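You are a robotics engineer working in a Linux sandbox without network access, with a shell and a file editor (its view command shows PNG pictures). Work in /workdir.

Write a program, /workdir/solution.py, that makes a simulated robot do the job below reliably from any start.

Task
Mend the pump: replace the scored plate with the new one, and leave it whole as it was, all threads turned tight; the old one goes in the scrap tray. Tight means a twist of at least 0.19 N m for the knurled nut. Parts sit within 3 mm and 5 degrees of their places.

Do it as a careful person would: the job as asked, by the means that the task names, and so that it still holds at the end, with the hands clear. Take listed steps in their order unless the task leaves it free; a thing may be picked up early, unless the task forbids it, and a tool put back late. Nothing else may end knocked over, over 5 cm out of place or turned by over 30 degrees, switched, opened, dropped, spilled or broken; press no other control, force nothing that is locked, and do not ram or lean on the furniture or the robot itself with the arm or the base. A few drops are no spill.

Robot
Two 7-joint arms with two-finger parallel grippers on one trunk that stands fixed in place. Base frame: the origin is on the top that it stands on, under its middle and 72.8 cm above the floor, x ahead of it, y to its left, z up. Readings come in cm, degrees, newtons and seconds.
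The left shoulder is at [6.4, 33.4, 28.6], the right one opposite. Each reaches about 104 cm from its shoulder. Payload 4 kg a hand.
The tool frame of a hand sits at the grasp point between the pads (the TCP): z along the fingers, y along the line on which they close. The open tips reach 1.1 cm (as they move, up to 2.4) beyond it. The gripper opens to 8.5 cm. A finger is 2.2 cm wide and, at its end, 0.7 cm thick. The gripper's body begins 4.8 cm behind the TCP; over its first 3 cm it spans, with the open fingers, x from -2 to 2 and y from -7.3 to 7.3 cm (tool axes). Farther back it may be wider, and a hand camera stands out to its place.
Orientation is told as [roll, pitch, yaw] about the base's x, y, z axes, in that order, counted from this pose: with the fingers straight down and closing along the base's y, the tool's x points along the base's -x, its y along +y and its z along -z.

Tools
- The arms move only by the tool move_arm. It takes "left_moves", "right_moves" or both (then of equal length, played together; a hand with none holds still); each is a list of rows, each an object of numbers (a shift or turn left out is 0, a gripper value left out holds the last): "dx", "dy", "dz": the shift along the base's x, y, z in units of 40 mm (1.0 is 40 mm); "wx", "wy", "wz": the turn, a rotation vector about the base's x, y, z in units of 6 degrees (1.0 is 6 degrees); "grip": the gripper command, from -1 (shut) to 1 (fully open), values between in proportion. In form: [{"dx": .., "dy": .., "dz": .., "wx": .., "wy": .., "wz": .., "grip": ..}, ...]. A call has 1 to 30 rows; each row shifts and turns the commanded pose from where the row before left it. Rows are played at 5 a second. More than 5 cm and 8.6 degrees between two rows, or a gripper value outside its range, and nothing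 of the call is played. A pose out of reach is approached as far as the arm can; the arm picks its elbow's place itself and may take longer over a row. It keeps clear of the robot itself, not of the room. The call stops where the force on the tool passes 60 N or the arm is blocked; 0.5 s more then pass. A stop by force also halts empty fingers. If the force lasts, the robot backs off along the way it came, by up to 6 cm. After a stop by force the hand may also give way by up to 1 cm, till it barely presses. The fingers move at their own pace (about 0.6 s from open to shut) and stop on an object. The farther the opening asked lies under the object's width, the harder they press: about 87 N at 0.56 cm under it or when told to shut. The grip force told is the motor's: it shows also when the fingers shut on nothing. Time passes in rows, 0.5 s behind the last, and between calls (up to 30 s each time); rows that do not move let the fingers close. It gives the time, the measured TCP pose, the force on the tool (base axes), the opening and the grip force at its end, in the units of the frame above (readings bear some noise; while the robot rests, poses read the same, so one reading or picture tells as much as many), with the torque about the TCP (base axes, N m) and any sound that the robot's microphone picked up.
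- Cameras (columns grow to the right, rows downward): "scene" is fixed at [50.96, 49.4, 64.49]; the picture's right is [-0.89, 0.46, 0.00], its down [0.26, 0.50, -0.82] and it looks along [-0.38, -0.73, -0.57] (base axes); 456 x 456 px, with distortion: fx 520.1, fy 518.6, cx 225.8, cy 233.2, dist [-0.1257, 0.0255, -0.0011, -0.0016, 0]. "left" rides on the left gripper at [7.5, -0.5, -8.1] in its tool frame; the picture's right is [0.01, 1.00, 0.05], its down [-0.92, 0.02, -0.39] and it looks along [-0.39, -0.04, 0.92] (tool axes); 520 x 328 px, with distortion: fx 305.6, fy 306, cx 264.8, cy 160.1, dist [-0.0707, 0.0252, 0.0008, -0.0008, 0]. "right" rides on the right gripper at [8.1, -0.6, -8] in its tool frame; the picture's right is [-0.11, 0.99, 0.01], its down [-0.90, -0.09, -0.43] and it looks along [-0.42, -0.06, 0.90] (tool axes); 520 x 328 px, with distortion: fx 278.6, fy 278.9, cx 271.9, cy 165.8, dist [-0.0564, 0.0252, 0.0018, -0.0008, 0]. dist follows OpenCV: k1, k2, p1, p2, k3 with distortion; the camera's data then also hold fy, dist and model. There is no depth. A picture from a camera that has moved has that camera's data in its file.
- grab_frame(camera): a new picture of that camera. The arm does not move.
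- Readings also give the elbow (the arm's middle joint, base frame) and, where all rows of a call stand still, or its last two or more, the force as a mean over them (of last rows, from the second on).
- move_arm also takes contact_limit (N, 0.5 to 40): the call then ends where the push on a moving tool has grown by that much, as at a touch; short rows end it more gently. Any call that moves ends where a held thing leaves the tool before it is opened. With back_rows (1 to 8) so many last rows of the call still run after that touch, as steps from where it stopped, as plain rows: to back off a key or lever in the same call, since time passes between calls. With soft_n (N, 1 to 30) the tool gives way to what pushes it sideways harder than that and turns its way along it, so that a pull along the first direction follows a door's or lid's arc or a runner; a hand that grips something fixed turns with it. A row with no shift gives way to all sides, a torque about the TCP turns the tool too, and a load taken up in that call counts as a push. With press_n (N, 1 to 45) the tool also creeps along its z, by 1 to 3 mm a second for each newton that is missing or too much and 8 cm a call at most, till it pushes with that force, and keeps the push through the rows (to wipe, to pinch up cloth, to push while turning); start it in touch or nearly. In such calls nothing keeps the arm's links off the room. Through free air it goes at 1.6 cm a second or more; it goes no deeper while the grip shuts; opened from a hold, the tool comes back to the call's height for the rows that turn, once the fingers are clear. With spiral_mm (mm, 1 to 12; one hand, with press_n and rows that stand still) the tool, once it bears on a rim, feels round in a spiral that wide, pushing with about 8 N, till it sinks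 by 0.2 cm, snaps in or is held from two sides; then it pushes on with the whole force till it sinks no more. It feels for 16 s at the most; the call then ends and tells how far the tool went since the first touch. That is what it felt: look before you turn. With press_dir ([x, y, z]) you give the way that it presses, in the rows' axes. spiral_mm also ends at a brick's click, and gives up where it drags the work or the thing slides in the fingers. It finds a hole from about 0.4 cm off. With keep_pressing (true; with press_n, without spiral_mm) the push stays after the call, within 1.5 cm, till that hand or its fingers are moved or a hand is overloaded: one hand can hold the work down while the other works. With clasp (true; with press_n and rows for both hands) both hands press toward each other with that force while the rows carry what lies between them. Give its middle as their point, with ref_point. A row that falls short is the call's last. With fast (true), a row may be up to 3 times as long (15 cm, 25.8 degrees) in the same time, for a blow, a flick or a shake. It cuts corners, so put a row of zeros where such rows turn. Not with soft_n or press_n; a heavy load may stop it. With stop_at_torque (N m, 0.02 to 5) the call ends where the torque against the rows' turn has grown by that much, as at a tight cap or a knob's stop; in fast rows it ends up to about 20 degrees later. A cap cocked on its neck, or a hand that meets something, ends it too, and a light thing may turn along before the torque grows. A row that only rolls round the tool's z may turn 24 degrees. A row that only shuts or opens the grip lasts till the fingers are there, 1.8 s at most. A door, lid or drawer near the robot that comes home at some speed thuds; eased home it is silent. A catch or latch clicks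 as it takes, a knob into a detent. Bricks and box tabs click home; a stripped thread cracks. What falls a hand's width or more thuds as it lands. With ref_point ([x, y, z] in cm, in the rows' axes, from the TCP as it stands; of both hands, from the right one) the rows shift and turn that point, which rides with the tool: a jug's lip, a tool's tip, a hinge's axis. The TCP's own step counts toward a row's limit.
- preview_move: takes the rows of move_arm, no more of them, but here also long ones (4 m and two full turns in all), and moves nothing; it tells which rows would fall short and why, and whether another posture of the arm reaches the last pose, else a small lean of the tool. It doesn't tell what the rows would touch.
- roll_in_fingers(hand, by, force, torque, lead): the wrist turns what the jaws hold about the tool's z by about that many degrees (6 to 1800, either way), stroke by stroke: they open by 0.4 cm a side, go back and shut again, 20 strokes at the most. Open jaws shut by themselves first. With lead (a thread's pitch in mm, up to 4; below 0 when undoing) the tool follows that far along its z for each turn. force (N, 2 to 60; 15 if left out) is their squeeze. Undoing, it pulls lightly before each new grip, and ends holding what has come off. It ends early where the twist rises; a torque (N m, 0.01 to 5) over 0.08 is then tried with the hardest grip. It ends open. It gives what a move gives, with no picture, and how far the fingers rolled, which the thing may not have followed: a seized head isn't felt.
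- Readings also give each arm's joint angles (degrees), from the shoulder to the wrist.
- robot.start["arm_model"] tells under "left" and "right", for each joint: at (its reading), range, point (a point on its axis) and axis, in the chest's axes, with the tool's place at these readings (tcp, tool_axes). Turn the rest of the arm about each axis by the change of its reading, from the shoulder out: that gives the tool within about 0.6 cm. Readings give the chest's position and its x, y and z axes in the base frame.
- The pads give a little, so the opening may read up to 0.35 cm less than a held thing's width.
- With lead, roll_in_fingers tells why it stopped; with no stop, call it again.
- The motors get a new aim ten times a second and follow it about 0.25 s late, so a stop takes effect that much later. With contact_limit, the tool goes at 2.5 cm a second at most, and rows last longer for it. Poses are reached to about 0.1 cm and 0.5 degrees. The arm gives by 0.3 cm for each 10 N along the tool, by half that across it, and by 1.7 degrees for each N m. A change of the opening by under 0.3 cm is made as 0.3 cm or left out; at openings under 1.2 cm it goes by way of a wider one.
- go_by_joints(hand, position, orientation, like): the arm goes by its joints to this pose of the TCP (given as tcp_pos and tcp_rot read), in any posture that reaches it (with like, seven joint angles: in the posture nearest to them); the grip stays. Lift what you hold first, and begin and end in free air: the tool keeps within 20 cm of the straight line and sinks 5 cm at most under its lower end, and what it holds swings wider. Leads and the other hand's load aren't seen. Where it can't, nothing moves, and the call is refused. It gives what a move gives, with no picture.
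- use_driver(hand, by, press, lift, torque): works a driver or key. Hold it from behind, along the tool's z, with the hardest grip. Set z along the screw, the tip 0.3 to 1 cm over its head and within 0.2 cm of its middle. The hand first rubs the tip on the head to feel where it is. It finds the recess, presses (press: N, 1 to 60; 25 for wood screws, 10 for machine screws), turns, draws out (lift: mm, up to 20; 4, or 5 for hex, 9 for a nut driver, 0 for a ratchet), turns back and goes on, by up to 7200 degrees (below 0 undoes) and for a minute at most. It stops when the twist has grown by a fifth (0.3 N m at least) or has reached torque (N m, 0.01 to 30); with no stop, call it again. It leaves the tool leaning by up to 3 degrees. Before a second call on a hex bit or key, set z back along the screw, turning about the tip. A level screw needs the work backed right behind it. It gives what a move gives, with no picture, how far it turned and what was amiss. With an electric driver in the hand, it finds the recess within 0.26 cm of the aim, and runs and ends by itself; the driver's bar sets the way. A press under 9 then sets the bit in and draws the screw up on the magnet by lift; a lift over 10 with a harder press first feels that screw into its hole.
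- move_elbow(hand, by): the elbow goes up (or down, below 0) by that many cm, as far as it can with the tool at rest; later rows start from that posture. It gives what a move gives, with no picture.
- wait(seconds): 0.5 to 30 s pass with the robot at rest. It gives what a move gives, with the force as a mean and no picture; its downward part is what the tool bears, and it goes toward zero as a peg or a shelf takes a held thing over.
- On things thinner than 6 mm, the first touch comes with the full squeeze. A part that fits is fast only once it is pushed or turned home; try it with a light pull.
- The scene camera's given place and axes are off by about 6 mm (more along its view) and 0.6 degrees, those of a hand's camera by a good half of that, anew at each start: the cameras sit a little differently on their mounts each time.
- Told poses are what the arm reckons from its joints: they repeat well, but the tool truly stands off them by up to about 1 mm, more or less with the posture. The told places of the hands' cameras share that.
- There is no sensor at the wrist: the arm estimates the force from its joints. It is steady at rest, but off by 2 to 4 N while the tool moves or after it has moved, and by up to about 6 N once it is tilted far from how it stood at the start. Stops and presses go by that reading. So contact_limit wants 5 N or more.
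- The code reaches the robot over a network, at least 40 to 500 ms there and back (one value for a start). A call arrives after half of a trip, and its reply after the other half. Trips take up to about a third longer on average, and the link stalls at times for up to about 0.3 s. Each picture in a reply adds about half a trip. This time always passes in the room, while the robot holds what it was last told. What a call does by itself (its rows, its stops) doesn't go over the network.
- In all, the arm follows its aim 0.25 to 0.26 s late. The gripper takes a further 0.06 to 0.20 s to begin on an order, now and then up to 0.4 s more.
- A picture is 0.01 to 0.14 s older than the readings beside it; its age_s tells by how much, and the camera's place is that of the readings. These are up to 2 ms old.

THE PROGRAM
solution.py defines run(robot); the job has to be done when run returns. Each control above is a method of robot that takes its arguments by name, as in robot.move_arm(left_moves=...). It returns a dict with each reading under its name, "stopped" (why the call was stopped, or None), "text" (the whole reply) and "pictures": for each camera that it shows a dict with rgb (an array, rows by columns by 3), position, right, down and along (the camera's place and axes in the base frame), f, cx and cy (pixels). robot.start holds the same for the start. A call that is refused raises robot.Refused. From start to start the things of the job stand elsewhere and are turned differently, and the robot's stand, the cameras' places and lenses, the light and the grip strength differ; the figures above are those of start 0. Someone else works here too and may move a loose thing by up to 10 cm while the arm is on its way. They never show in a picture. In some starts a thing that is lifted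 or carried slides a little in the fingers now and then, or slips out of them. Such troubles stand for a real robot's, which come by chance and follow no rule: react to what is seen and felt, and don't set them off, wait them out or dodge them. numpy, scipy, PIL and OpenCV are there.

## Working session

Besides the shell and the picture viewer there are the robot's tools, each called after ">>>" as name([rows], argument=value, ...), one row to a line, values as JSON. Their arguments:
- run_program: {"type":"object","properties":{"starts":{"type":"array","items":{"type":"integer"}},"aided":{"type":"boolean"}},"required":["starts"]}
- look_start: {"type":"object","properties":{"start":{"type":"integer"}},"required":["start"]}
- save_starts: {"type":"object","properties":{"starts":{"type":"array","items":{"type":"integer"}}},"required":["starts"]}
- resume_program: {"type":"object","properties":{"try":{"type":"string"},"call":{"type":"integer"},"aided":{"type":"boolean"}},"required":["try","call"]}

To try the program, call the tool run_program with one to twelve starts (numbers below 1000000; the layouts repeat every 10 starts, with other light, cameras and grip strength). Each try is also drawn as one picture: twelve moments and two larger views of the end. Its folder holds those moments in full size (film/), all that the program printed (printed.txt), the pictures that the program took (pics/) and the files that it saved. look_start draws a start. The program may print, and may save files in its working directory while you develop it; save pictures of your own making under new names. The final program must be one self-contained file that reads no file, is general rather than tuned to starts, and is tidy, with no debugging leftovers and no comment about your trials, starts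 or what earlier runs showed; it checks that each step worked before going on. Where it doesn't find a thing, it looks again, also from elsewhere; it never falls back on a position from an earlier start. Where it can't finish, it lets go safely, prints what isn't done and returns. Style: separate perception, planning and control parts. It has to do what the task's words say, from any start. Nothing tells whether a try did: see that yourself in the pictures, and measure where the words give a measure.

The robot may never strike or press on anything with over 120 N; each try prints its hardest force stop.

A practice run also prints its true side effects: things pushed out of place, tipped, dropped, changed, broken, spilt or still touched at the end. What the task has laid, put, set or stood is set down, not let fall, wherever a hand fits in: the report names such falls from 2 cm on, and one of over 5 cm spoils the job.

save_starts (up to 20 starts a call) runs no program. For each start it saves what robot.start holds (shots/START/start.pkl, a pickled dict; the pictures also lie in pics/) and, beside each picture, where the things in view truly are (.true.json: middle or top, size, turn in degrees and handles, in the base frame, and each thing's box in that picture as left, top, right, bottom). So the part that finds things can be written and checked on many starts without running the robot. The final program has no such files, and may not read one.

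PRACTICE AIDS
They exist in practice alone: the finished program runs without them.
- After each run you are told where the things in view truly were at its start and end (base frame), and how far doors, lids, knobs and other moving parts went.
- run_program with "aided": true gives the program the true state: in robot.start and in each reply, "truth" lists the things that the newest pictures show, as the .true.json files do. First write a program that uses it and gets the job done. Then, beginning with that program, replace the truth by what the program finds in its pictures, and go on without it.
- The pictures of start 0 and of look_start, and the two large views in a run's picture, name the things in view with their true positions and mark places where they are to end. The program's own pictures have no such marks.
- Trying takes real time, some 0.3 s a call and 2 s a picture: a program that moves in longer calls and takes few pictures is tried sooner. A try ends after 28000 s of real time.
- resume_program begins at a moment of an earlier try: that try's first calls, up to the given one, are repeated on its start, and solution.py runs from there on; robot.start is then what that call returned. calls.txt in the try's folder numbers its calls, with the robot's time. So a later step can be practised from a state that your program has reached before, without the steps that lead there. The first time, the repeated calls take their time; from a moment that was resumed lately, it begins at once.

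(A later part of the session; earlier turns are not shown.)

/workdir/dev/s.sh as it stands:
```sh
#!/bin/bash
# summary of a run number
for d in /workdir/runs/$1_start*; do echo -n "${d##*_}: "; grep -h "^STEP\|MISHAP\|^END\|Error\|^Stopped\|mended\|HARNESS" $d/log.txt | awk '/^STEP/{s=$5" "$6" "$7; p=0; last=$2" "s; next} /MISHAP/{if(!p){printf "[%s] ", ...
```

```bash
cd /workdir && ls && ls dev && ls -d */ | head -50 && bash dev/s.sh 029 | head -80
```

```text
dev
pics
runs
shots
solution.py
src
start0
P.json
__pycache__
a.png
b.png
build.py
colstat.py
dims.py
ds.py
dv.py
early.py
ed.py
fitdims.py
fuzz.py
held.py
ins.py
l.sh
leaf.py
loc.py
m.sh
m1.png
m2.png
main.py
mont.py
moved.py
ortho0.py
raw.py
s.sh
shim.py
show.py
simplan.py
solution_shim.py
sp4.py
stands.py
sup.py
t1.py
t2.py
t3.py
t4.py
t5.py
t6.py
tight.py
xl.py
dev/
pics/
runs/
shots/
src/
start0/
start270: [fit coupling ]  #1161 the coupling doesn't go into its seat; The pump is mended. last #1185 withdraw   | END t=2080 real=4367
start271:  The pump is mended. last #1097 withdraw   | END t=1829 real=3959
start272: [take_off idler gear]  #469 something is in the way of the idler gear; #475 a part slipped out of the fingers;[fit new plate]  #608 the new plate has moved; The pump is mended. last #1428 withdraw   | END t=2593 real=5047
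start274: [fit coupling ]  #1199 the coupling has moved; The pump is mended. last #1218 withdraw   | END t=1848 real=3803
start275:  The pump is mended. last #1361 withdraw   | END t=2200 real=5196
start276: [take_off gear case]  #476 a part slipped out of the fingers;[scrap scored plate]  #517 a part slipped out of the fingers;[fit new plate]  #591 the new plate isn't where it was;[fit first nut]  #1409 the first nut doesn't get tight; The pump is mended. last #1487 withdraw   | END t=2246 real=4398
start277:  The pump is mended. last #1231 withdraw   | END t=1935 real=4305
start278: [fit new plate]  #537 the new plate isn't to be seen in the fingers; #541 a part slipped out of the fingers;[fit gear case]  #592 the fingers didn't get round the gear case; The pump is mended. last #1206 withdraw   | END t=1906 real=3893
start279: [take_off cover ]  #371 a part slipped out of the fingers;[fit drive gear]  #592 the drive gear isn't where it was; The pump is mended. last #1223 withdraw   | END t=1948 real=4035
start283: [fit new plate]  #555 the fingers didn't close on the new plate; #567 the fingers didn't close on the new plate; #579 the fingers didn't get round the new plate; #593 the fingers didn't close on the new plate; #603 the fingers didn't get round the new plate; #615 the fingers didn't close on the new plate; #626 the fingers didn't get round the new plate; #637 the fingers didn't get round the new plate; #649 the fingers didn't get round the new plate; #663 the fingers didn't close on the new plate; #672 the fingers didn't get round the new plate; #687 the fingers didn't close on the new plate; #696 the fingers didn't get round the new plate; #705 the fingers didn't get round the new plate; #715 the fingers didn't get round the new plate; #725 the fingers didn't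 close on the new plate; Stopped, as the fingers didn't close on the new plate. Not done: fit the new plate; fit the gear case; fit the drive gear; fit the idler gear; fit the last #727 withdraw   | END t=1231 real=1935
start286: [fit new plate]  #563 the new plate has moved; #578 the new plate has moved; #609 the new plate isn't where it was; The pump is mended. last #1285 withdraw   | END t=1960 real=3588
```

```bash
cd /workdir && cat src/p0_base.py src/p1_shapes.py
```

```text
"""Mend the gear pump: strip it, scrap the scored plate, and rebuild it round the new one.

The file has five parts: the shapes of the things, perception, planning, control, and the job.
Lengths are in cm and angles in degrees. A pose is a 4 x 4 matrix, in the base frame unless said
otherwise. A grasp is the tool's pose in the frame of the thing that it holds.
"""
import contextlib
import copy
import itertools
from dataclasses import dataclass, replace
from functools import cached_property

import cv2
import numpy as np
from scipy import ndimage
from scipy.optimize import least_squares
from scipy.spatial.transform import Rotation


# ======================================================================================
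# Geometry
# ======================================================================================

UP = np.array([0.0, 0.0, 1.0])
SQUARE = np.array([[1.0, 1.0], [-1.0, 1.0], [-1.0, -1.0], [1.0, -1.0]])
FINGERS_DOWN = np.diag([1.0, -1.0, -1.0, 1.0])  # the tool upright, its camera toward +x


def shift(x=0.0, y=0.0, z=0.0):
    """A translation; arrays give a stack of them."""
    offset = np.stack(np.broadcast_arrays(x, y, z), -1)
    pose = np.tile(np.eye(4), offset.shape[:-1] + (1, 1))
    pose[..., :3, 3] = offset
    return pose


def turn(x=0.0, y=0.0, z=0.0):
    """The rotation with this rotation vector; arrays give a stack of them."""
    vector = np.stack(np.broadcast_arrays(x, y, z), -1)
    pose = np.tile(np.eye(4), vector.shape[:-1] + (1, 1))
    matrices = Rotation.from_rotvec(vector.reshape(-1, 3), degrees=True).as_matrix()
    pose[..., :3, :3] = matrices.reshape(vector.shape[:-1] + (3, 3))
    return pose


def frame(axes, origin):
    pose = shift(*origin)
    pose[:3, :3] = axes
    return pose


def inverse(pose):
    return np.linalg.inv(pose)


def apply(pose, points):
    """The points as the pose, or each of a stack of poses, places them."""
    return points @ np.swapaxes(pose[..., :3, :3], -1, -2) + pose[..., None, :3, 3]


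def nudged(pose, change):
    """The pose shifted and turned by six values in its own axes."""
    return pose @ shift(*change[:3]) @ turn(*change[3:6])


def rotation_between(start, end):
    return Rotation.from_matrix(end[:3, :3] @ start[:3, :3].T).as_rotvec(degrees=True)


def difference(start, end):
    """How far two poses lie apart, and by what angle."""
    return length(end[:3, 3] - start[:3, 3]), length(rotation_between(start, end))


def between(start, end, shares):
    """Poses on the straight way from one pose to another."""
    poses = turn(*np.outer(rotation_between(start, end), shares)) @ start
    poses[:, :3, 3] = start[:3, 3] + np.outer(shares, end[:3, 3] - start[:3, 3])
    return poses


def length(vectors):
    return np.linalg.norm(vectors, axis=-1)


def unit(vectors):
    return vectors / np.maximum(length(vectors), 1e-9)[..., None]


def direction(angles):
    return np.stack([np.cos(np.radians(angles)), np.sin(np.radians(angles))], -1)


def bearing(vectors):
    return np.degrees(np.arctan2(vectors[..., 1], vectors[..., 0]))


def wrapped(angles):
    return (angles + 180) % 360 - 180


def heading(pose):
    """The turn about the vertical that is left when the pose is set upright."""
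    return np.degrees(np.arctan2(pose[..., 1, 0] - pose[..., 0, 1], pose[..., 0, 0] + pose[..., 1, 1]))


def tilt(pose):
    return np.degrees(np.arccos(np.clip(pose[..., 2, 2], -1, 1)))


def at_height(points, z):
    return np.concatenate([points, np.broadcast_to(z, points.shape[:-1])[..., None]], -1)


def lattice(xs, ys):
    return np.stack(np.meshgrid(xs, ys, indexing="ij"), -1)


def disc_of_points(radius, step):
    """Lattice points within the radius, the nearest to the middle first."""
    ticks = np.arange(-(radius // step), radius // step + 1) * step
    points = lattice(ticks, ticks).reshape(-1, 2)
    points = points[length(points) <= radius + 1e-6]
    return points[np.argsort(length(points), kind="stable")]


# ======================================================================================
# Shapes
# ======================================================================================

@dataclass
class Prism:
    """An upright prism over a convex outline. Without a colour it is a hole."""
    outline: np.ndarray
    low: float
    high: float
    colour: str = None
    bevel: float = 0.0  # of its upper rim
    radius: float = 0.0  # if it is a cylinder

    @cached_property
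    def middle(self):
        return self.outline.mean(0)

    @cached_property
    def extent(self):
        return length(self.outline - self.middle).max()

    @cached_property
    def sides(self):
        return np.roll(self.outline, -1, 0) - self.outline

    @cached_property
    def outward(self):
        return unit(self.sides[:, ::-1] * [1, -1])

    @cached_property
    def corners(self):
        return np.vstack([at_height(self.outline, z) for z in (self.low, self.high)])

    def scaled(self, scale):
        return Prism(self.outline * scale, self.low * scale, self.high * scale,
                     self.colour, self.bevel * scale, self.radius * scale)

    def placed(self, pose):
        """The prism as an upright pose places it."""
        return replace(self, outline=apply(pose, at_height(self.outline, 0.0))[:, :2],
                       low=self.low + pose[2, 3], high=self.high + pose[2, 3])

    def contains(self, points, margin):
        x, y, z = points.T
        leeway = margin - np.clip(z - self.high + self.bevel, 0, self.bevel)
        inside = ((z > self.low - margin) & (z < self.high + margin)
                  & ((x - self.middle[0]) ** 2 + (y - self.middle[1]) ** 2 < (self.extent + leeway) ** 2))
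        if not self.radius:
            beyond = points[inside, :2] @ self.outward.T - (self.outward * self.outline).sum(1)
            inside[inside] = beyond.max(1) < leeway[inside]
        return inside

    def edges(self, spacing):
        """Points on its edges, and the way that the edge runs at each."""
        if self.radius:
            count = max(16, int(2 * np.pi * self.radius / spacing))
            outward = direction(np.arange(count) * 360 / count)
            rim, feet = self.middle + outward * self.radius, np.zeros((0, 2))
        else:
            counts = np.maximum(length(self.sides) / spacing, 2).astype(int)
            outward = np.repeat(self.outward, counts, 0)
            rim = np.vstack([corner + np.outer((np.arange(count) + 0.5) / count, side)
                             for corner, side, count in zip(self.outline, self.sides, counts)])
            feet = self.outline[(self.outward * np.roll(self.outward, 1, 0)).sum(1) < 0.7]
        rims = [at_height(rim, self.low), at_height(rim, self.high - self.bevel)]
        if self.bevel:
            rims.append(at_height(rim - self.bevel * outward, self.high))
        uprights = self.uprights(feet, spacing)
        along = [at_height(outward[:, ::-1] * [-1, 1], 0.0)] * len(rims) + [np.tile(UP, (len(uprights), 1))]
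        return np.vstack(rims + [uprights]), np.vstack(along)

    def uprights(self, feet, spacing):
        count = int((self.high - self.bevel - self.low) / spacing)
        levels = self.low + (np.arange(count) + 0.5) * spacing
        return at_height(np.repeat(feet, count, 0), np.tile(levels, len(feet)))

    def limbs(self, eye, spacing):
        """Points on the two lines that bound a cylinder as seen from the eye."""
        toward = eye[:2] - self.middle
        if not self.radius or not self.colour or length(toward) < 3 * self.radius:
            return np.zeros((0, 3))
        half = np.degrees(np.arccos(self.radius / length(toward)))
        feet = self.middle + direction(bearing(toward) + np.array([-half, half])) * self.radius
        return self.uprights(feet, spacing)


def cylinder(diameter, low, high, colour=None, x=0.0, y=0.0, bevel=0.0):
    return Prism(direction(np.arange(0, 360, 30)) * diameter / 2 + [x, y], low, high, colour, bevel, diameter / 2)


def block(long, wide, low, high, colour, bevel=0.0):
    return Prism(SQUARE * [long / 2, wide / 2], low, high, colour, bevel)


def spokes(count, flank, low, high, colour):
    """Teeth or jaws round the z axis. The flank lists (radius, half width), from the root outward."""
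    flank = np.array(flank)
    spoke = Prism(np.vstack([flank * [1, -1], flank[::-1]]), low, high, colour)
    return [spoke.placed(turn(z=360 * k / count)) for k in range(count)]


class Shape:
    """A rigid thing made of prisms, with its origin under its middle."""
    SIGHT_STEPS = np.r_[0.06, 0.12, 0.2, np.arange(0.3, 2, 0.2), np.arange(2, 14, 0.45)]

    def __init__(self, prisms):
        self.prisms = prisms
        self.solids = [prism for prism in prisms if prism.colour]
        self.colour = self.solids[0].colour
        self.corners = np.vstack([prism.corners for prism in self.solids])
        self.radius = length(self.corners[:, :2]).max()
        self.height = self.corners[:, 2].max()
        self.middle = UP * self.height / 2
        self.spacing = 0.35 if self.radius > 4 else 0.2
        self.sketches = {}

    def contains(self, points, skin=0.01):
        flat = points.reshape(-1, 3)
        near = (flat[:, 2] < self.height) & (flat[:, 2] > 0) & (length(flat[:, :2]) < self.radius)
        if near.any():
            close = flat[near]
            inside = np.any([prism.contains(close, -skin) for prism in self.solids], 0)
            for prism in self.prisms:
                if not prism.colour:
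                    inside[inside] = ~prism.contains(close[inside], skin)
            near[near] = inside
        return near.reshape(points.shape[:-1])

    def hides(self, points, eye):
        rays = points[:, None] + unit(eye - points)[:, None] * self.SIGHT_STEPS[:, None]
        return self.contains(rays).any(1)

    @cached_property
    def edges(self):
        """The prisms' edges, but for those that lie flush in a face or inside the shape."""
        points, along = map(np.vstack, zip(*[prism.edges(self.spacing) for prism in self.prisms]))
        across = np.cross(along, UP)
        filled = sum(self.contains(points + 0.02 * (side * across + up * UP), 0).astype(int)
                     for side, up in direction(np.arange(22.5, 360, 45)))
        crease = (filled % 4 > 0) | (along @ UP > 0.5)
        return points[crease], along[crease]

    def edges_from(self, eye, count=None):
        """The edges that an eye in the shape's frame sees, as pairs of close points; or a sample of them."""
        limbs = np.vstack([prism.limbs(eye, self.spacing) for prism in self.prisms])
        points = np.vstack([self.edges[0], limbs])
        along = np.vstack([self.edges[1], np.tile(UP, (len(limbs), 1))])
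        picked = np.linspace(0, len(points) - 1, count or len(points)).round().astype(int)
        picked = picked[~self.hides(points[picked], eye)]
        return np.stack([points, points + 0.02 * along], 1)[picked]

    @cached_property
    def patches(self):
        """Points on the faces that have the shape's main colour."""
        ring = at_height(direction(np.arange(0, 360, 90)) * self.spacing, 0.0)
        points = []
        for prism in self.solids:
            if prism.colour == self.colour:
                level = (prism.low + prism.high) / 2
                spots = at_height(disc_of_points(self.radius, self.radius / 4), level)
                spots = spots[prism.contains(spots, 0) & self.contains(spots[:, None] + ring).all(1), :2]
                points += [at_height(spots, prism.low), at_height(spots, prism.high)]
                if prism.radius:
                    points.append(at_height(prism.outline, level))
        return np.vstack(points)

    def patches_from(self, eye):
        return self.patches[~self.hides(self.patches, eye)]

    def sketch_from(self, eye):
        """A few edges and patches as seen from about this direction."""
        key = tuple(np.round(6 * unit(eye - self.middle)))
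        if key not in self.sketches:
            self.sketches[key] = self.edges_from(eye, 110 + 8 * len(self.prisms)), self.patches_from(eye)
        return self.sketches[key]

    @cached_property
    def hull(self):
        """A sparse set of points all round the shape, for clearance checks."""
        points = np.vstack([self.corners, self.edges[0]])
        return points[np.unique(np.round(points / min(1.5, self.radius / 2)), axis=0, return_index=True)[1]]

    @cached_property
    def core(self):
        """The hull drawn in a little, so that a pose that is slightly off doesn't reach into a wall."""
        return self.hull - 0.3 * unit(self.hull - self.middle)


# The pump's design, at its nominal size. Its x axis runs from the drive gear to the idler.
STUD_X, AXLE_X = 5.67, 1.42
STUD_TOP, SHAFT_TOP, CASE_TOP, COVER_TOP = 8.58, 9.5, 5.55, 7.27
THREAD_PITCH, THREAD_LENGTH = 0.125, 0.87

PUMP_BASE = [
    block(17.97, 9.46, 0.12, 0.9, "green", bevel=0.29),
    block(14.05, 4.41, 0.9, 3.365, "grey", bevel=0.21),
    *[cylinder(0.92, 0.9, 1.04, "black", x, y) for x, y in SQUARE * [7.74, 3.59]],
    *[cylinder(0.75, 3.365, top, "grey", side * x, bevel=0.11)
      for x, top in ((STUD_X, STUD_TOP), (AXLE_X, 5.32)) for side in (-1, 1)],
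]
GEAR = [
    cylinder(2.17, 0, 1.42, "black"),
    cylinder(1.51, 1.42, 3.085, "grey", bevel=0.13),
    *spokes(10, [(1.03, 0.166), (1.43, 0.204), (1.665, 0.03)], 0, 1.42, "black"),
]
SHAFT = [cylinder(1.11, 3.085, 5.44, "grey", bevel=0.13)]
NUT = [cylinder(2.61, 0.54, 1.48, "brass", bevel=0.09), cylinder(1.4, 0, 0.54, "brass"), cylinder(0.88, 0, 1.48)]
COUPLING = [
    cylinder(2.44, 0.04, 2.42, "grey", bevel=0.09),
    cylinder(1.22, 0.04, 2.42),
    *spokes(3, [(0.715, 0.26), (1.12, 0.26)], 2.42, 3.04, "grey"),
]


@dataclass
class Design:
    """What a part is like, where it sits in the pump, and where the fingers take it."""
    prisms: list
    seat: np.ndarray  # its pose in the pump
    entry: float  # the level in the pump where it meets what it slides onto
    period: float  # the turn after which it looks the same
    width: float  # between the fingers
    grip_level: float = 0.08  # how far down the fingers go
    grip_top: float = 0.0  # where the cylinder ends that they hold
    pinch: float = 0.3  # how far behind the fingertips its axis crosses the pads
    tipped: tuple = ()  # the tilts that it can rest at on its side


def plate_design(wide, thick, bore, colour, level, entry):
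    holes = [cylinder(diameter, 0, thick, x=side * x)
             for diameter, x in ((0.77, STUD_X), (bore, AXLE_X)) for side in (-1, 1)]
    return Design([block(14.0, wide, 0, thick, colour), *holes], shift(z=level), entry, 180, wide)


DESIGNS = {  # from the bottom of the stack to its top
    "scored plate": plate_design(4.65, 0.61, 0.77, "brown", 3.39, STUD_TOP),
    "new plate": plate_design(4.65, 0.61, 0.77, "brass", 3.39, STUD_TOP),
    "gear case": plate_design(4.94, 1.48, 3.42, "grey", 4.05, STUD_TOP),
    "drive gear": Design(GEAR + SHAFT, shift(-AXLE_X, 0, 4.06), CASE_TOP, 36, 1.51, 1.65, 3.0, 0.7, (90, 105)),
    "idler gear": Design(GEAR, shift(AXLE_X, 0, 4.06) @ turn(z=18), CASE_TOP, 36, 1.51, 1.65, 3.0, 0.7, (90, 118)),
    "seal plate": plate_design(5.22, 0.51, 1.55, "orange", 5.57, SHAFT_TOP),
    "cover": plate_design(5.5, 1.095, 1.55, "green", 6.14, SHAFT_TOP),
    "first nut": Design(NUT, shift(STUD_X, 0, COVER_TOP), STUD_TOP, 15, 2.61, 0.5, 1.48, 0.5, (90, 50)),
    "second nut": Design(NUT, shift(-STUD_X, 0, COVER_TOP), STUD_TOP, 15, 2.61, 0.5, 1.48, 0.5, (90, 50)),
    "coupling": Design(COUPLING, shift(-AXLE_X, 0, COVER_TOP), SHAFT_TOP, 120, 2.44, 0.5, 2.42, 0.8, (90,)),
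}


TRAY_HEIGHT, TRAY_WALL = 3.4, 0.3
STAND_WIDTH, STAND_DEPTH, STAND_HEIGHT, STAND_SLOPE = 44.0, 24.0, 30.0, 1.8  # of the leaflet's stand
REST_HEIGHT = 2.0  # of the new plate's rest


def tray_shape(long, wide):
    """An open box. Its walls are prisms of their own, so that a map of heights shows its inside."""
    walls = [block(span, TRAY_WALL, 0, TRAY_HEIGHT, "red").placed(turn(z=90 * k) @ shift(y=(other - TRAY_WALL) / 2))
             for k, (span, other) in enumerate([(long, wide), (wide, long)] * 2)]
    return Shape([block(long, wide, 0, TRAY_WALL, "red"), *walls])


# The robot. Its arms stand on two columns, and a pole between them leans back.
COLUMNS = {"left": np.array([6.0, 33.0]), "right": np.array([6.0, -33.0])}
SHOULDER_LEVEL, UPPER_ARM, FOREARM, WRIST_TO_TCP = 28.6, 42.08, 31.43, 30.95
FULLY_OPEN, NEARLY_SHUT = 8.5, 0.8
NO_LOAD = np.zeros((0, 3))
TRUNK = [
    *[cylinder(9.8, 0, 150, "grey", *column) for column in COLUMNS.values()],
    *[block(10.8, 10.8, 0, 0.6, "black").placed(shift(*column)) for column in COLUMNS.values()],
    cylinder(11.4, 0, 5, "black"),
    block(20, 5.6, 0, 10, "black").placed(shift(-2.5)),
    *[cylinder(5.6, 0, 150, "black", x) for x in range(-15, 1, 3)],
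]


def fingertip(opening):
    """How far the fingertips reach beyond the TCP at this opening."""
    return 1.1 + 0.922 * (np.sqrt(5.71 ** 2 - (opening / 2 - 0.49) ** 2) - 4.3)


def finger_pieces(opening):
    """The fingers and their links as convex bodies in the tool's frame, each with eight corners."""
    inner, tip = opening / 2, fingertip(opening)
    sections = [np.array([(x, y, z) for x in (-half, half) for y in span]) for half, span, z in (
        (1.1, (inner, inner + 0.7), tip),
        (1.1, (inner, inner + 1.1), tip - 1.9),
        (1.1, (inner, inner + 2.0), tip - 3.8),
        (1.5, (inner, inner + 3.1), tip - 5.0),
        (2.0, (0.0, 6.4 + 0.1 * opening), -5.5))]
    return [np.vstack(pair) * [1, side, 1] for pair in zip(sections, sections[1:]) for side in (1, -1)]
```

```bash
cd /workdir && cat src/p2_see.py
```

```text
# ======================================================================================
# Perception
# ======================================================================================

# Ranges of hue, saturation and brightness, with the bench's grey as white.
COLOURS = {
    "green": ((120, 190), (0.17, 1.0), (0.2, 9)),
    "red": ((-35, 15), (0.45, 1.0), (0.2, 9)),
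    "orange": ((10, 34), (0.5, 1.0), (0.7, 9)),
    "brass": ((20, 62), (0.25, 1.0), (0.5, 9)),
    "brown": ((8, 45), (0.25, 1.0), (0.1, 1.5)),
    "black": ((-60, 300), (0.0, 1.0), (0.0, 0.6)),
    "grey": ((-60, 300), (0.0, 0.22), (0.35, 9)),
    "glare": ((-60, 300), (0.0, 0.25), (1.35, 9)),
}
SLANTS = 8  # classes of edge direction


def distance_to(mask):
    return cv2.distanceTransform((~mask).astype(np.uint8), cv2.DIST_L2, 5).clip(0, 1000)


def large_patches(mask, least):
    labels = ndimage.label(mask, np.ones((3, 3)))[0]
    return mask & (np.bincount(labels.ravel()) >= least)[labels]


def longest_run(mask):
    runs = ndimage.label(mask)[0]
    return runs == 1 + np.bincount(runs, minlength=2)[1:].argmax()


def slant_class(angles):
    return np.round(angles * SLANTS / 180).astype(int) % SLANTS


class View:
    """One picture with its camera. A hand's view also knows what its fingers cover."""

    def __init__(self, picture, white=None, correction=np.eye(4), tool=None, opening=0.0):
        self.picture, self.white = picture, white
        axes = np.column_stack([picture[key] for key in ("right", "down", "along")])
        self.told_pose = frame(axes, picture["position"])
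        self.pose = self.told_pose @ correction
        self.clear = np.zeros(picture["rgb"].shape[:2], np.uint8)
        self.clear[3:-3, 3:-3] = 1
        if tool is not None:
            for piece in finger_pieces(opening):
                self.blot(self.clear, apply(tool, piece), 9)

    def blot(self, mask, corners, border):
        """Clear the mask where a convex body shows."""
        outline = cv2.convexHull(self.project(corners).astype(np.int32))
        cv2.fillConvexPoly(mask, outline, 0)
        cv2.polylines(mask, [outline], True, 0, border)

    @property
    def eye(self):
        return self.pose[:3, 3]

    def eye_in(self, pose):
        return (self.eye - pose[:3, 3]) @ pose[:3, :3]

    def forget(self):
        """Free the memory of what has been worked out from the picture."""
        for name in ("image", "gradients", "colours", "to_edges"):
            vars(self).pop(name, None)

    @cached_property
    def image(self):
        return ((self.picture["rgb"] + 1.0) / self.white).astype(np.float32)

    @cached_property
    def gradients(self):
        """The three channels' gradients along the columns, and along the rows."""
        fine, coarse = (cv2.GaussianBlur(self.image, (0, 0), blur) for blur in (0.6, 6))
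        return [cv2.Sobel(fine, -1, dx, 1 - dx) / (8 * coarse + 2) for dx in (1, 0)]

    @cached_property
    def grain(self):
        """The gradient below which nothing counts as an edge."""
        return max(0.012, 3.0 * np.median(length(self.gradients[0][::3, ::3])))

    @cached_property
    def colours(self):
        hue, saturation, value = cv2.split(cv2.cvtColor(cv2.blur(self.image, (3, 3)), cv2.COLOR_RGB2HSV))
        channels = (hue + 60) % 360 - 60, saturation, value
        masks = {name: np.all([(low <= c) & (c <= high) for c, (low, high) in zip(channels, ranges)], 0)
                 for name, ranges in COLOURS.items()}
        return {**masks, "brass": masks["brass"] + 0.4 * masks["glare"]}

    @cached_property
    def to_edges(self):
        """For each class of slant, every pixel's distance to the nearest edge of that class."""
        gx, gy = self.gradients
        edges = cv2.Canny(*[(100 * g / self.grain).astype(np.int16) for g in (gx, gy)], 55, 110, L2gradient=True)
        slants = slant_class(np.degrees(np.arctan2(2 * (gx * gy).sum(2), (gx * gx - gy * gy).sum(2))) / 2)
        return np.array([distance_to((edges > 0) & (slants == k) & (self.clear > 0)) for k in range(SLANTS)])

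    @cached_property
    def plain(self):
        """Where the picture is as grey and smooth as the bare bench, specks aside."""
        fine, coarse = (cv2.GaussianBlur(np.log(self.image + 0.1), (0, 0), blur) for blur in (1.3, 4.2))
        roughness = np.hypot(*(length(cv2.Sobel(fine - coarse, -1, dx, 1 - dx)) / 8 for dx in (1, 0)))
        rough = large_patches(roughness > max(0.006, 3.8 * np.percentile(roughness, 30)), 150)
        return self.colours["grey"] & ~rough

    def project(self, points, pose=None):
        pose = self.pose if pose is None else pose
        seen = (points - pose[:3, 3]) @ pose[:3, :3]
        depth = np.maximum(seen[..., 2], 1e-3)
        x, y = np.clip(seen[..., 0] / depth, -2, 2), np.clip(seen[..., 1] / depth, -2, 2)
        k1, k2, p1, p2, k3 = self.picture.get("dist", np.zeros(5))
        r2 = np.minimum(x * x + y * y, 2.5)
        radial = 1 + r2 * (k1 + r2 * (k2 + r2 * k3))
        x, y = (x * radial + 2 * p1 * x * y + p2 * (r2 + 2 * x * x),
                y * radial + 2 * p2 * x * y + p1 * (r2 + 2 * y * y))
        return np.stack([x * self.picture["f"] + self.picture["cx"],
                         y * self.picture.get("fy", self.picture["f"]) + self.picture["cy"]], -1)

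    def cells(self, points):
        """The rows and columns where points show; outside the picture, its border, which isn't clear."""
        pixels = np.clip(self.project(points) + 0.5, 0, np.array(self.clear.shape[::-1]) - 1).astype(int)
        return pixels[..., 1], pixels[..., 0]

    def sees(self, points, things=()):
        """Which points are in the picture, and behind neither the fingers nor one of the things."""
        shown = self.clear[self.cells(points)] > 0
        for thing in things:
            shown[shown] = ~thing.shape.hides(apply(inverse(thing.pose), points[shown]), self.eye_in(thing.pose))
        return shown

    def sight_past(self, things):
        """The mask of the pixels that neither the fingers nor the things cover."""
        sight = self.clear.copy()
        for thing in things:
            if self.sees(apply(thing.pose, thing.shape.hull)).any():
                for prism in thing.shape.solids:
                    self.blot(sight, apply(thing.pose, prism.corners), 15)
        return sight

    def without(self, things):
        """The view blind to the edges of known things, which might pass for those of another."""
        view = copy.copy(self)
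        view.forget()
        view.clear = self.clear.copy()
        for thing in things:
            edges = self.edges_of(thing.shape, thing.pose, [other for other in things if other is not thing])
            stretch = (edges[:, 1] - edges[:, 0])[:, None] * thing.shape.spacing * [[-25], [25]]
            ends = self.project(apply(thing.pose, edges[:, :1] + stretch))
            cv2.polylines(view.clear, list(ends.round().astype(np.int32)), False, 0, 3)
        return view

    def edges_of(self, shape, pose, around=()):
        """The shape's edges that show here, as pairs of close points in the shape's frame."""
        edges = shape.edges_from(self.eye_in(pose))
        return edges[self.sees(apply(pose, edges[:, 0]), around)]

    def edge_offsets(self, pixel_pairs, reach):
        """How far beside each expected edge the likeliest edge of the picture lies; NaN where there is none."""
        if not len(pixel_pairs):
            return np.zeros(0)
        pixels, normals = pixel_pairs[:, 0], normals_of(pixel_pairs)
        steps = np.arange(-reach - 0.5, reach + 0.6, 0.5)
        at = (pixels[:, None] + normals[:, None] * steps[:, None]).astype(np.float32)
        gx, gy = (cv2.remap(gradient, at, None, cv2.INTER_CUBIC) for gradient in self.gradients)
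        nx, ny = normals.T[:, :, None, None]
        across, along = length(gx * nx + gy * ny), length(gy * nx - gx * ny)
        before, here, after = across[:, :-2], across[:, 1:-1], across[:, 2:]
        peak = (here >= before) & (here > after) & (here > self.grain) & (here > 1.7 * along[:, 1:-1])
        merit = peak * np.sqrt(np.minimum(here, 8 * self.grain)) * np.exp(-(steps[1:-1] / reach) ** 2)
        best = np.arange(len(pixels)), merit.argmax(1)
        bend = np.maximum(2 * here[best] - before[best] - after[best], 1e-9)
        return np.where(peak[best], steps[1:-1][best[1]] + 0.25 * (after[best] - before[best]) / bend, np.nan)

    def colour_share(self, shape, pose, around=()):
        """How much of the shape shows its colour here, and at how many points that was tried."""
        points = apply(pose, shape.patches_from(self.eye_in(pose)))
        matches = self.colours[shape.colour][self.cells(points[self.sees(points, around)])]
        return matches.sum(), len(matches)


def white_of(views):
    """The colour that one camera gives to the grey of the bench, which the robot stands on."""
    ahead = at_height(lattice(np.arange(8.0, 25, 2), np.arange(-45.0, 46, 2)), 0.0).reshape(-1, 3)
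    pixels = np.vstack([view.picture["rgb"][view.cells(ahead[view.sees(ahead)])] for view in views]
                       + [views[0].picture["rgb"][30::60, 30::60].reshape(-1, 3)]) + 1.0
    pixels = pixels[pixels.min(1) > 0.6 * pixels.max(1)]
    return np.median(pixels / pixels.mean(1, keepdims=True), 0) * np.median(pixels.mean(1))


def normals_of(pixel_pairs):
    return unit(pixel_pairs[:, 1] - pixel_pairs[:, 0])[:, ::-1] * [1, -1]


@dataclass
class Match:
    """A pose for a shape, and the share of its edges and colour that the pictures bear out."""
    pose: np.ndarray
    support: float


def best_of(matches):
    return max(matches, key=lambda match: match.support, default=Match(np.eye(4), 0.0))


def edge_support(hits, normals):
    """The share of edges that were found. Edges that run only one way don't make a good match."""
    weights = (normals @ direction(np.arange(0, 180, 15)).T) ** 2
    return np.sqrt(hits.sum() / (len(hits) + 12) * (hits @ weights / (weights.sum(0) + 4)).min())


def fit(shape, pose, views, spread, around=(), reach=5, pivot=None):
    """Lay the shape's edges on the pictures' edges, from as far as the reach, in pixels.

    The spread tells how far the pose may be off along and about the pivot's axes.
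    """
    pivot = pose @ shift(*shape.middle) if pivot is None else pivot
    offset = inverse(pivot) @ pose
    basis = np.diag(np.array(spread, float))[np.array(spread) > 0]
    state = np.zeros(len(basis))

    def posed(values):
        return nudged(pivot, values @ basis) @ offset

    for reaches in ((reach, 0.7 * reach, 3), (2, 1.5)):
        edges = [view.edges_of(shape, posed(state), around) for view in views]
        for span in reaches:
            trials = [posed(values) for values in (state, *(state + 0.01 * np.eye(len(basis))))]
            pixels = [view.project(apply(np.array(trials)[:, None], e)) for view, e in zip(views, edges)]
            gaps = np.concatenate([view.edge_offsets(p[0], span) for view, p in zip(views, pixels)])
            pixels = np.concatenate(pixels, 1)
            slopes = 100 * np.einsum("knd,nd->nk", pixels[1:, :, 0] - pixels[0, :, 0], normals_of(pixels[0]))
            found, gaps = np.isfinite(gaps), np.nan_to_num(gaps)
            step = np.zeros(len(basis))
            for width in (1.0, 0.6, 0.4, 0.4):
                weighted = slopes.T * found / (1 + ((gaps - slopes @ step) / (width * span)) ** 2) ** 2
                step = np.linalg.solve(weighted @ slopes + span ** 2 * np.eye(len(basis)),
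                                       weighted @ gaps - span ** 2 * state)
            state = state + step
    borne_out = edge_support(found * np.exp(-((gaps - slopes @ step) / 1.2) ** 2), normals_of(pixels[0]))
    coloured, tried = np.sum([view.colour_share(shape, posed(state), around) for view in views], 0)
    return Match(posed(state), borne_out * min(1.0, 0.4 + 1.2 * (coloured + 0.5) / (tried + 1)))


def likeness(shape, view, poses, typical, blur):
    """How well each of many poses, all much like the typical one, lays the shape on like edges and on its colour."""
    edges, patches = shape.sketch_from(view.eye_in(typical))
    slants = slant_class(bearing(normals_of(view.project(apply(typical, edges)))))
    cells = view.cells(apply(poses, edges[:, 0]))
    blur = max(1.5, blur * view.picture["f"] / length(typical[:3, 3] - view.eye))
    alike, across = (np.exp(-(view.to_edges[((slants + k) % SLANTS, *cells)] / blur) ** 2) for k in (0, SLANTS // 2))
    coloured = view.colours[shape.colour][view.cells(apply(poses, patches))]
    return np.where(view.clear[cells], alike - 0.5 * across, 0.1).mean(1) * (0.3 + coloured.sum(1) / (len(patches) + 1))


def improved(match, shape, views, spread, around=()):
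    """Get a match out of a near miss: narrow a cloud of poses down to the likeliest, and fit anew from there."""
    chance = np.random.default_rng(0)
    pivot = match.pose @ shift(*shape.middle)
    spread = np.array(spread, float)
    rivals = [match]
    for _ in range(3):
        middle, deviations = 0.7 * spread * chance.standard_normal(6), np.diag(spread)
        for blur in np.geomspace(0.6, 0.1, 12):
            changes = np.vstack([middle, middle + chance.standard_normal((150, len(deviations))) @ deviations])
            poses = nudged(pivot, changes.T) @ shift(*-shape.middle)
            best = np.argsort(-sum(likeness(shape, view, poses, poses[0], blur) for view in views))[:16]
            deviations = np.vstack([(changes[best] - middle) / 4, 0.2 * blur * np.diag(spread)])
            middle = changes[best].mean(0)
        rivals.append(fit(shape, poses[best[0]], views, spread, around))
    best = best_of(rivals)
    return improved(best, shape, views, spread, around) if best.support > match.support + 0.03 else best


def may_be_at(shape, view, places, step):
    """At which places the view shows edges and the shape's colour close by."""
    gaps = np.maximum(distance_to(view.colours[shape.colour] > 0), view.to_edges.min(0))
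    gaps = np.pad(gaps[1:-1, 1:-1], 1, constant_values=np.inf)
    near = (0.5 * shape.radius + step) * view.picture["f"] / length(places - view.eye)
    return gaps[view.cells(places + UP * min(shape.height, shape.radius) / 2)] < near


def search(shape, views, places, attitudes, step, count, ground=None, per_place=3):
    """The likeliest poses of a shape, of all the attitudes at all the places, or resting on a map's ground."""
    places = places[sum(may_be_at(shape, view, places, step) for view in views) >= len(views) / 2]
    tiles = np.floor((places - places[:1]) / [8, 8, 3] + 0.5)
    found = []
    for tile in np.unique(tiles, axis=0):
        group = places[(tiles == tile).all(1)]
        for attitude in attitudes:
            poses = shift(*group.T) @ attitude
            if ground is not None:
                poses[:, 2, 3] -= headroom(ground, poses, shape.core)
            scores = sum(likeness(shape, view, poses, poses.mean(0), 0.8 * step) for view in views)
            found.append((scores.max(), poses[scores.argmax()] @ shift(*shape.middle)))
    kept = []
    for _, pose in sorted(found, key=lambda item: -item[0])[:400]:
        angles = [angle for gap, angle in (difference(pose, other) for other in kept) if gap < 2]
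        if len(kept) < count and len(angles) < per_place and min(angles, default=180) > 35:
            kept.append(pose)
    return [pose @ shift(*-shape.middle) for pose in kept]
```

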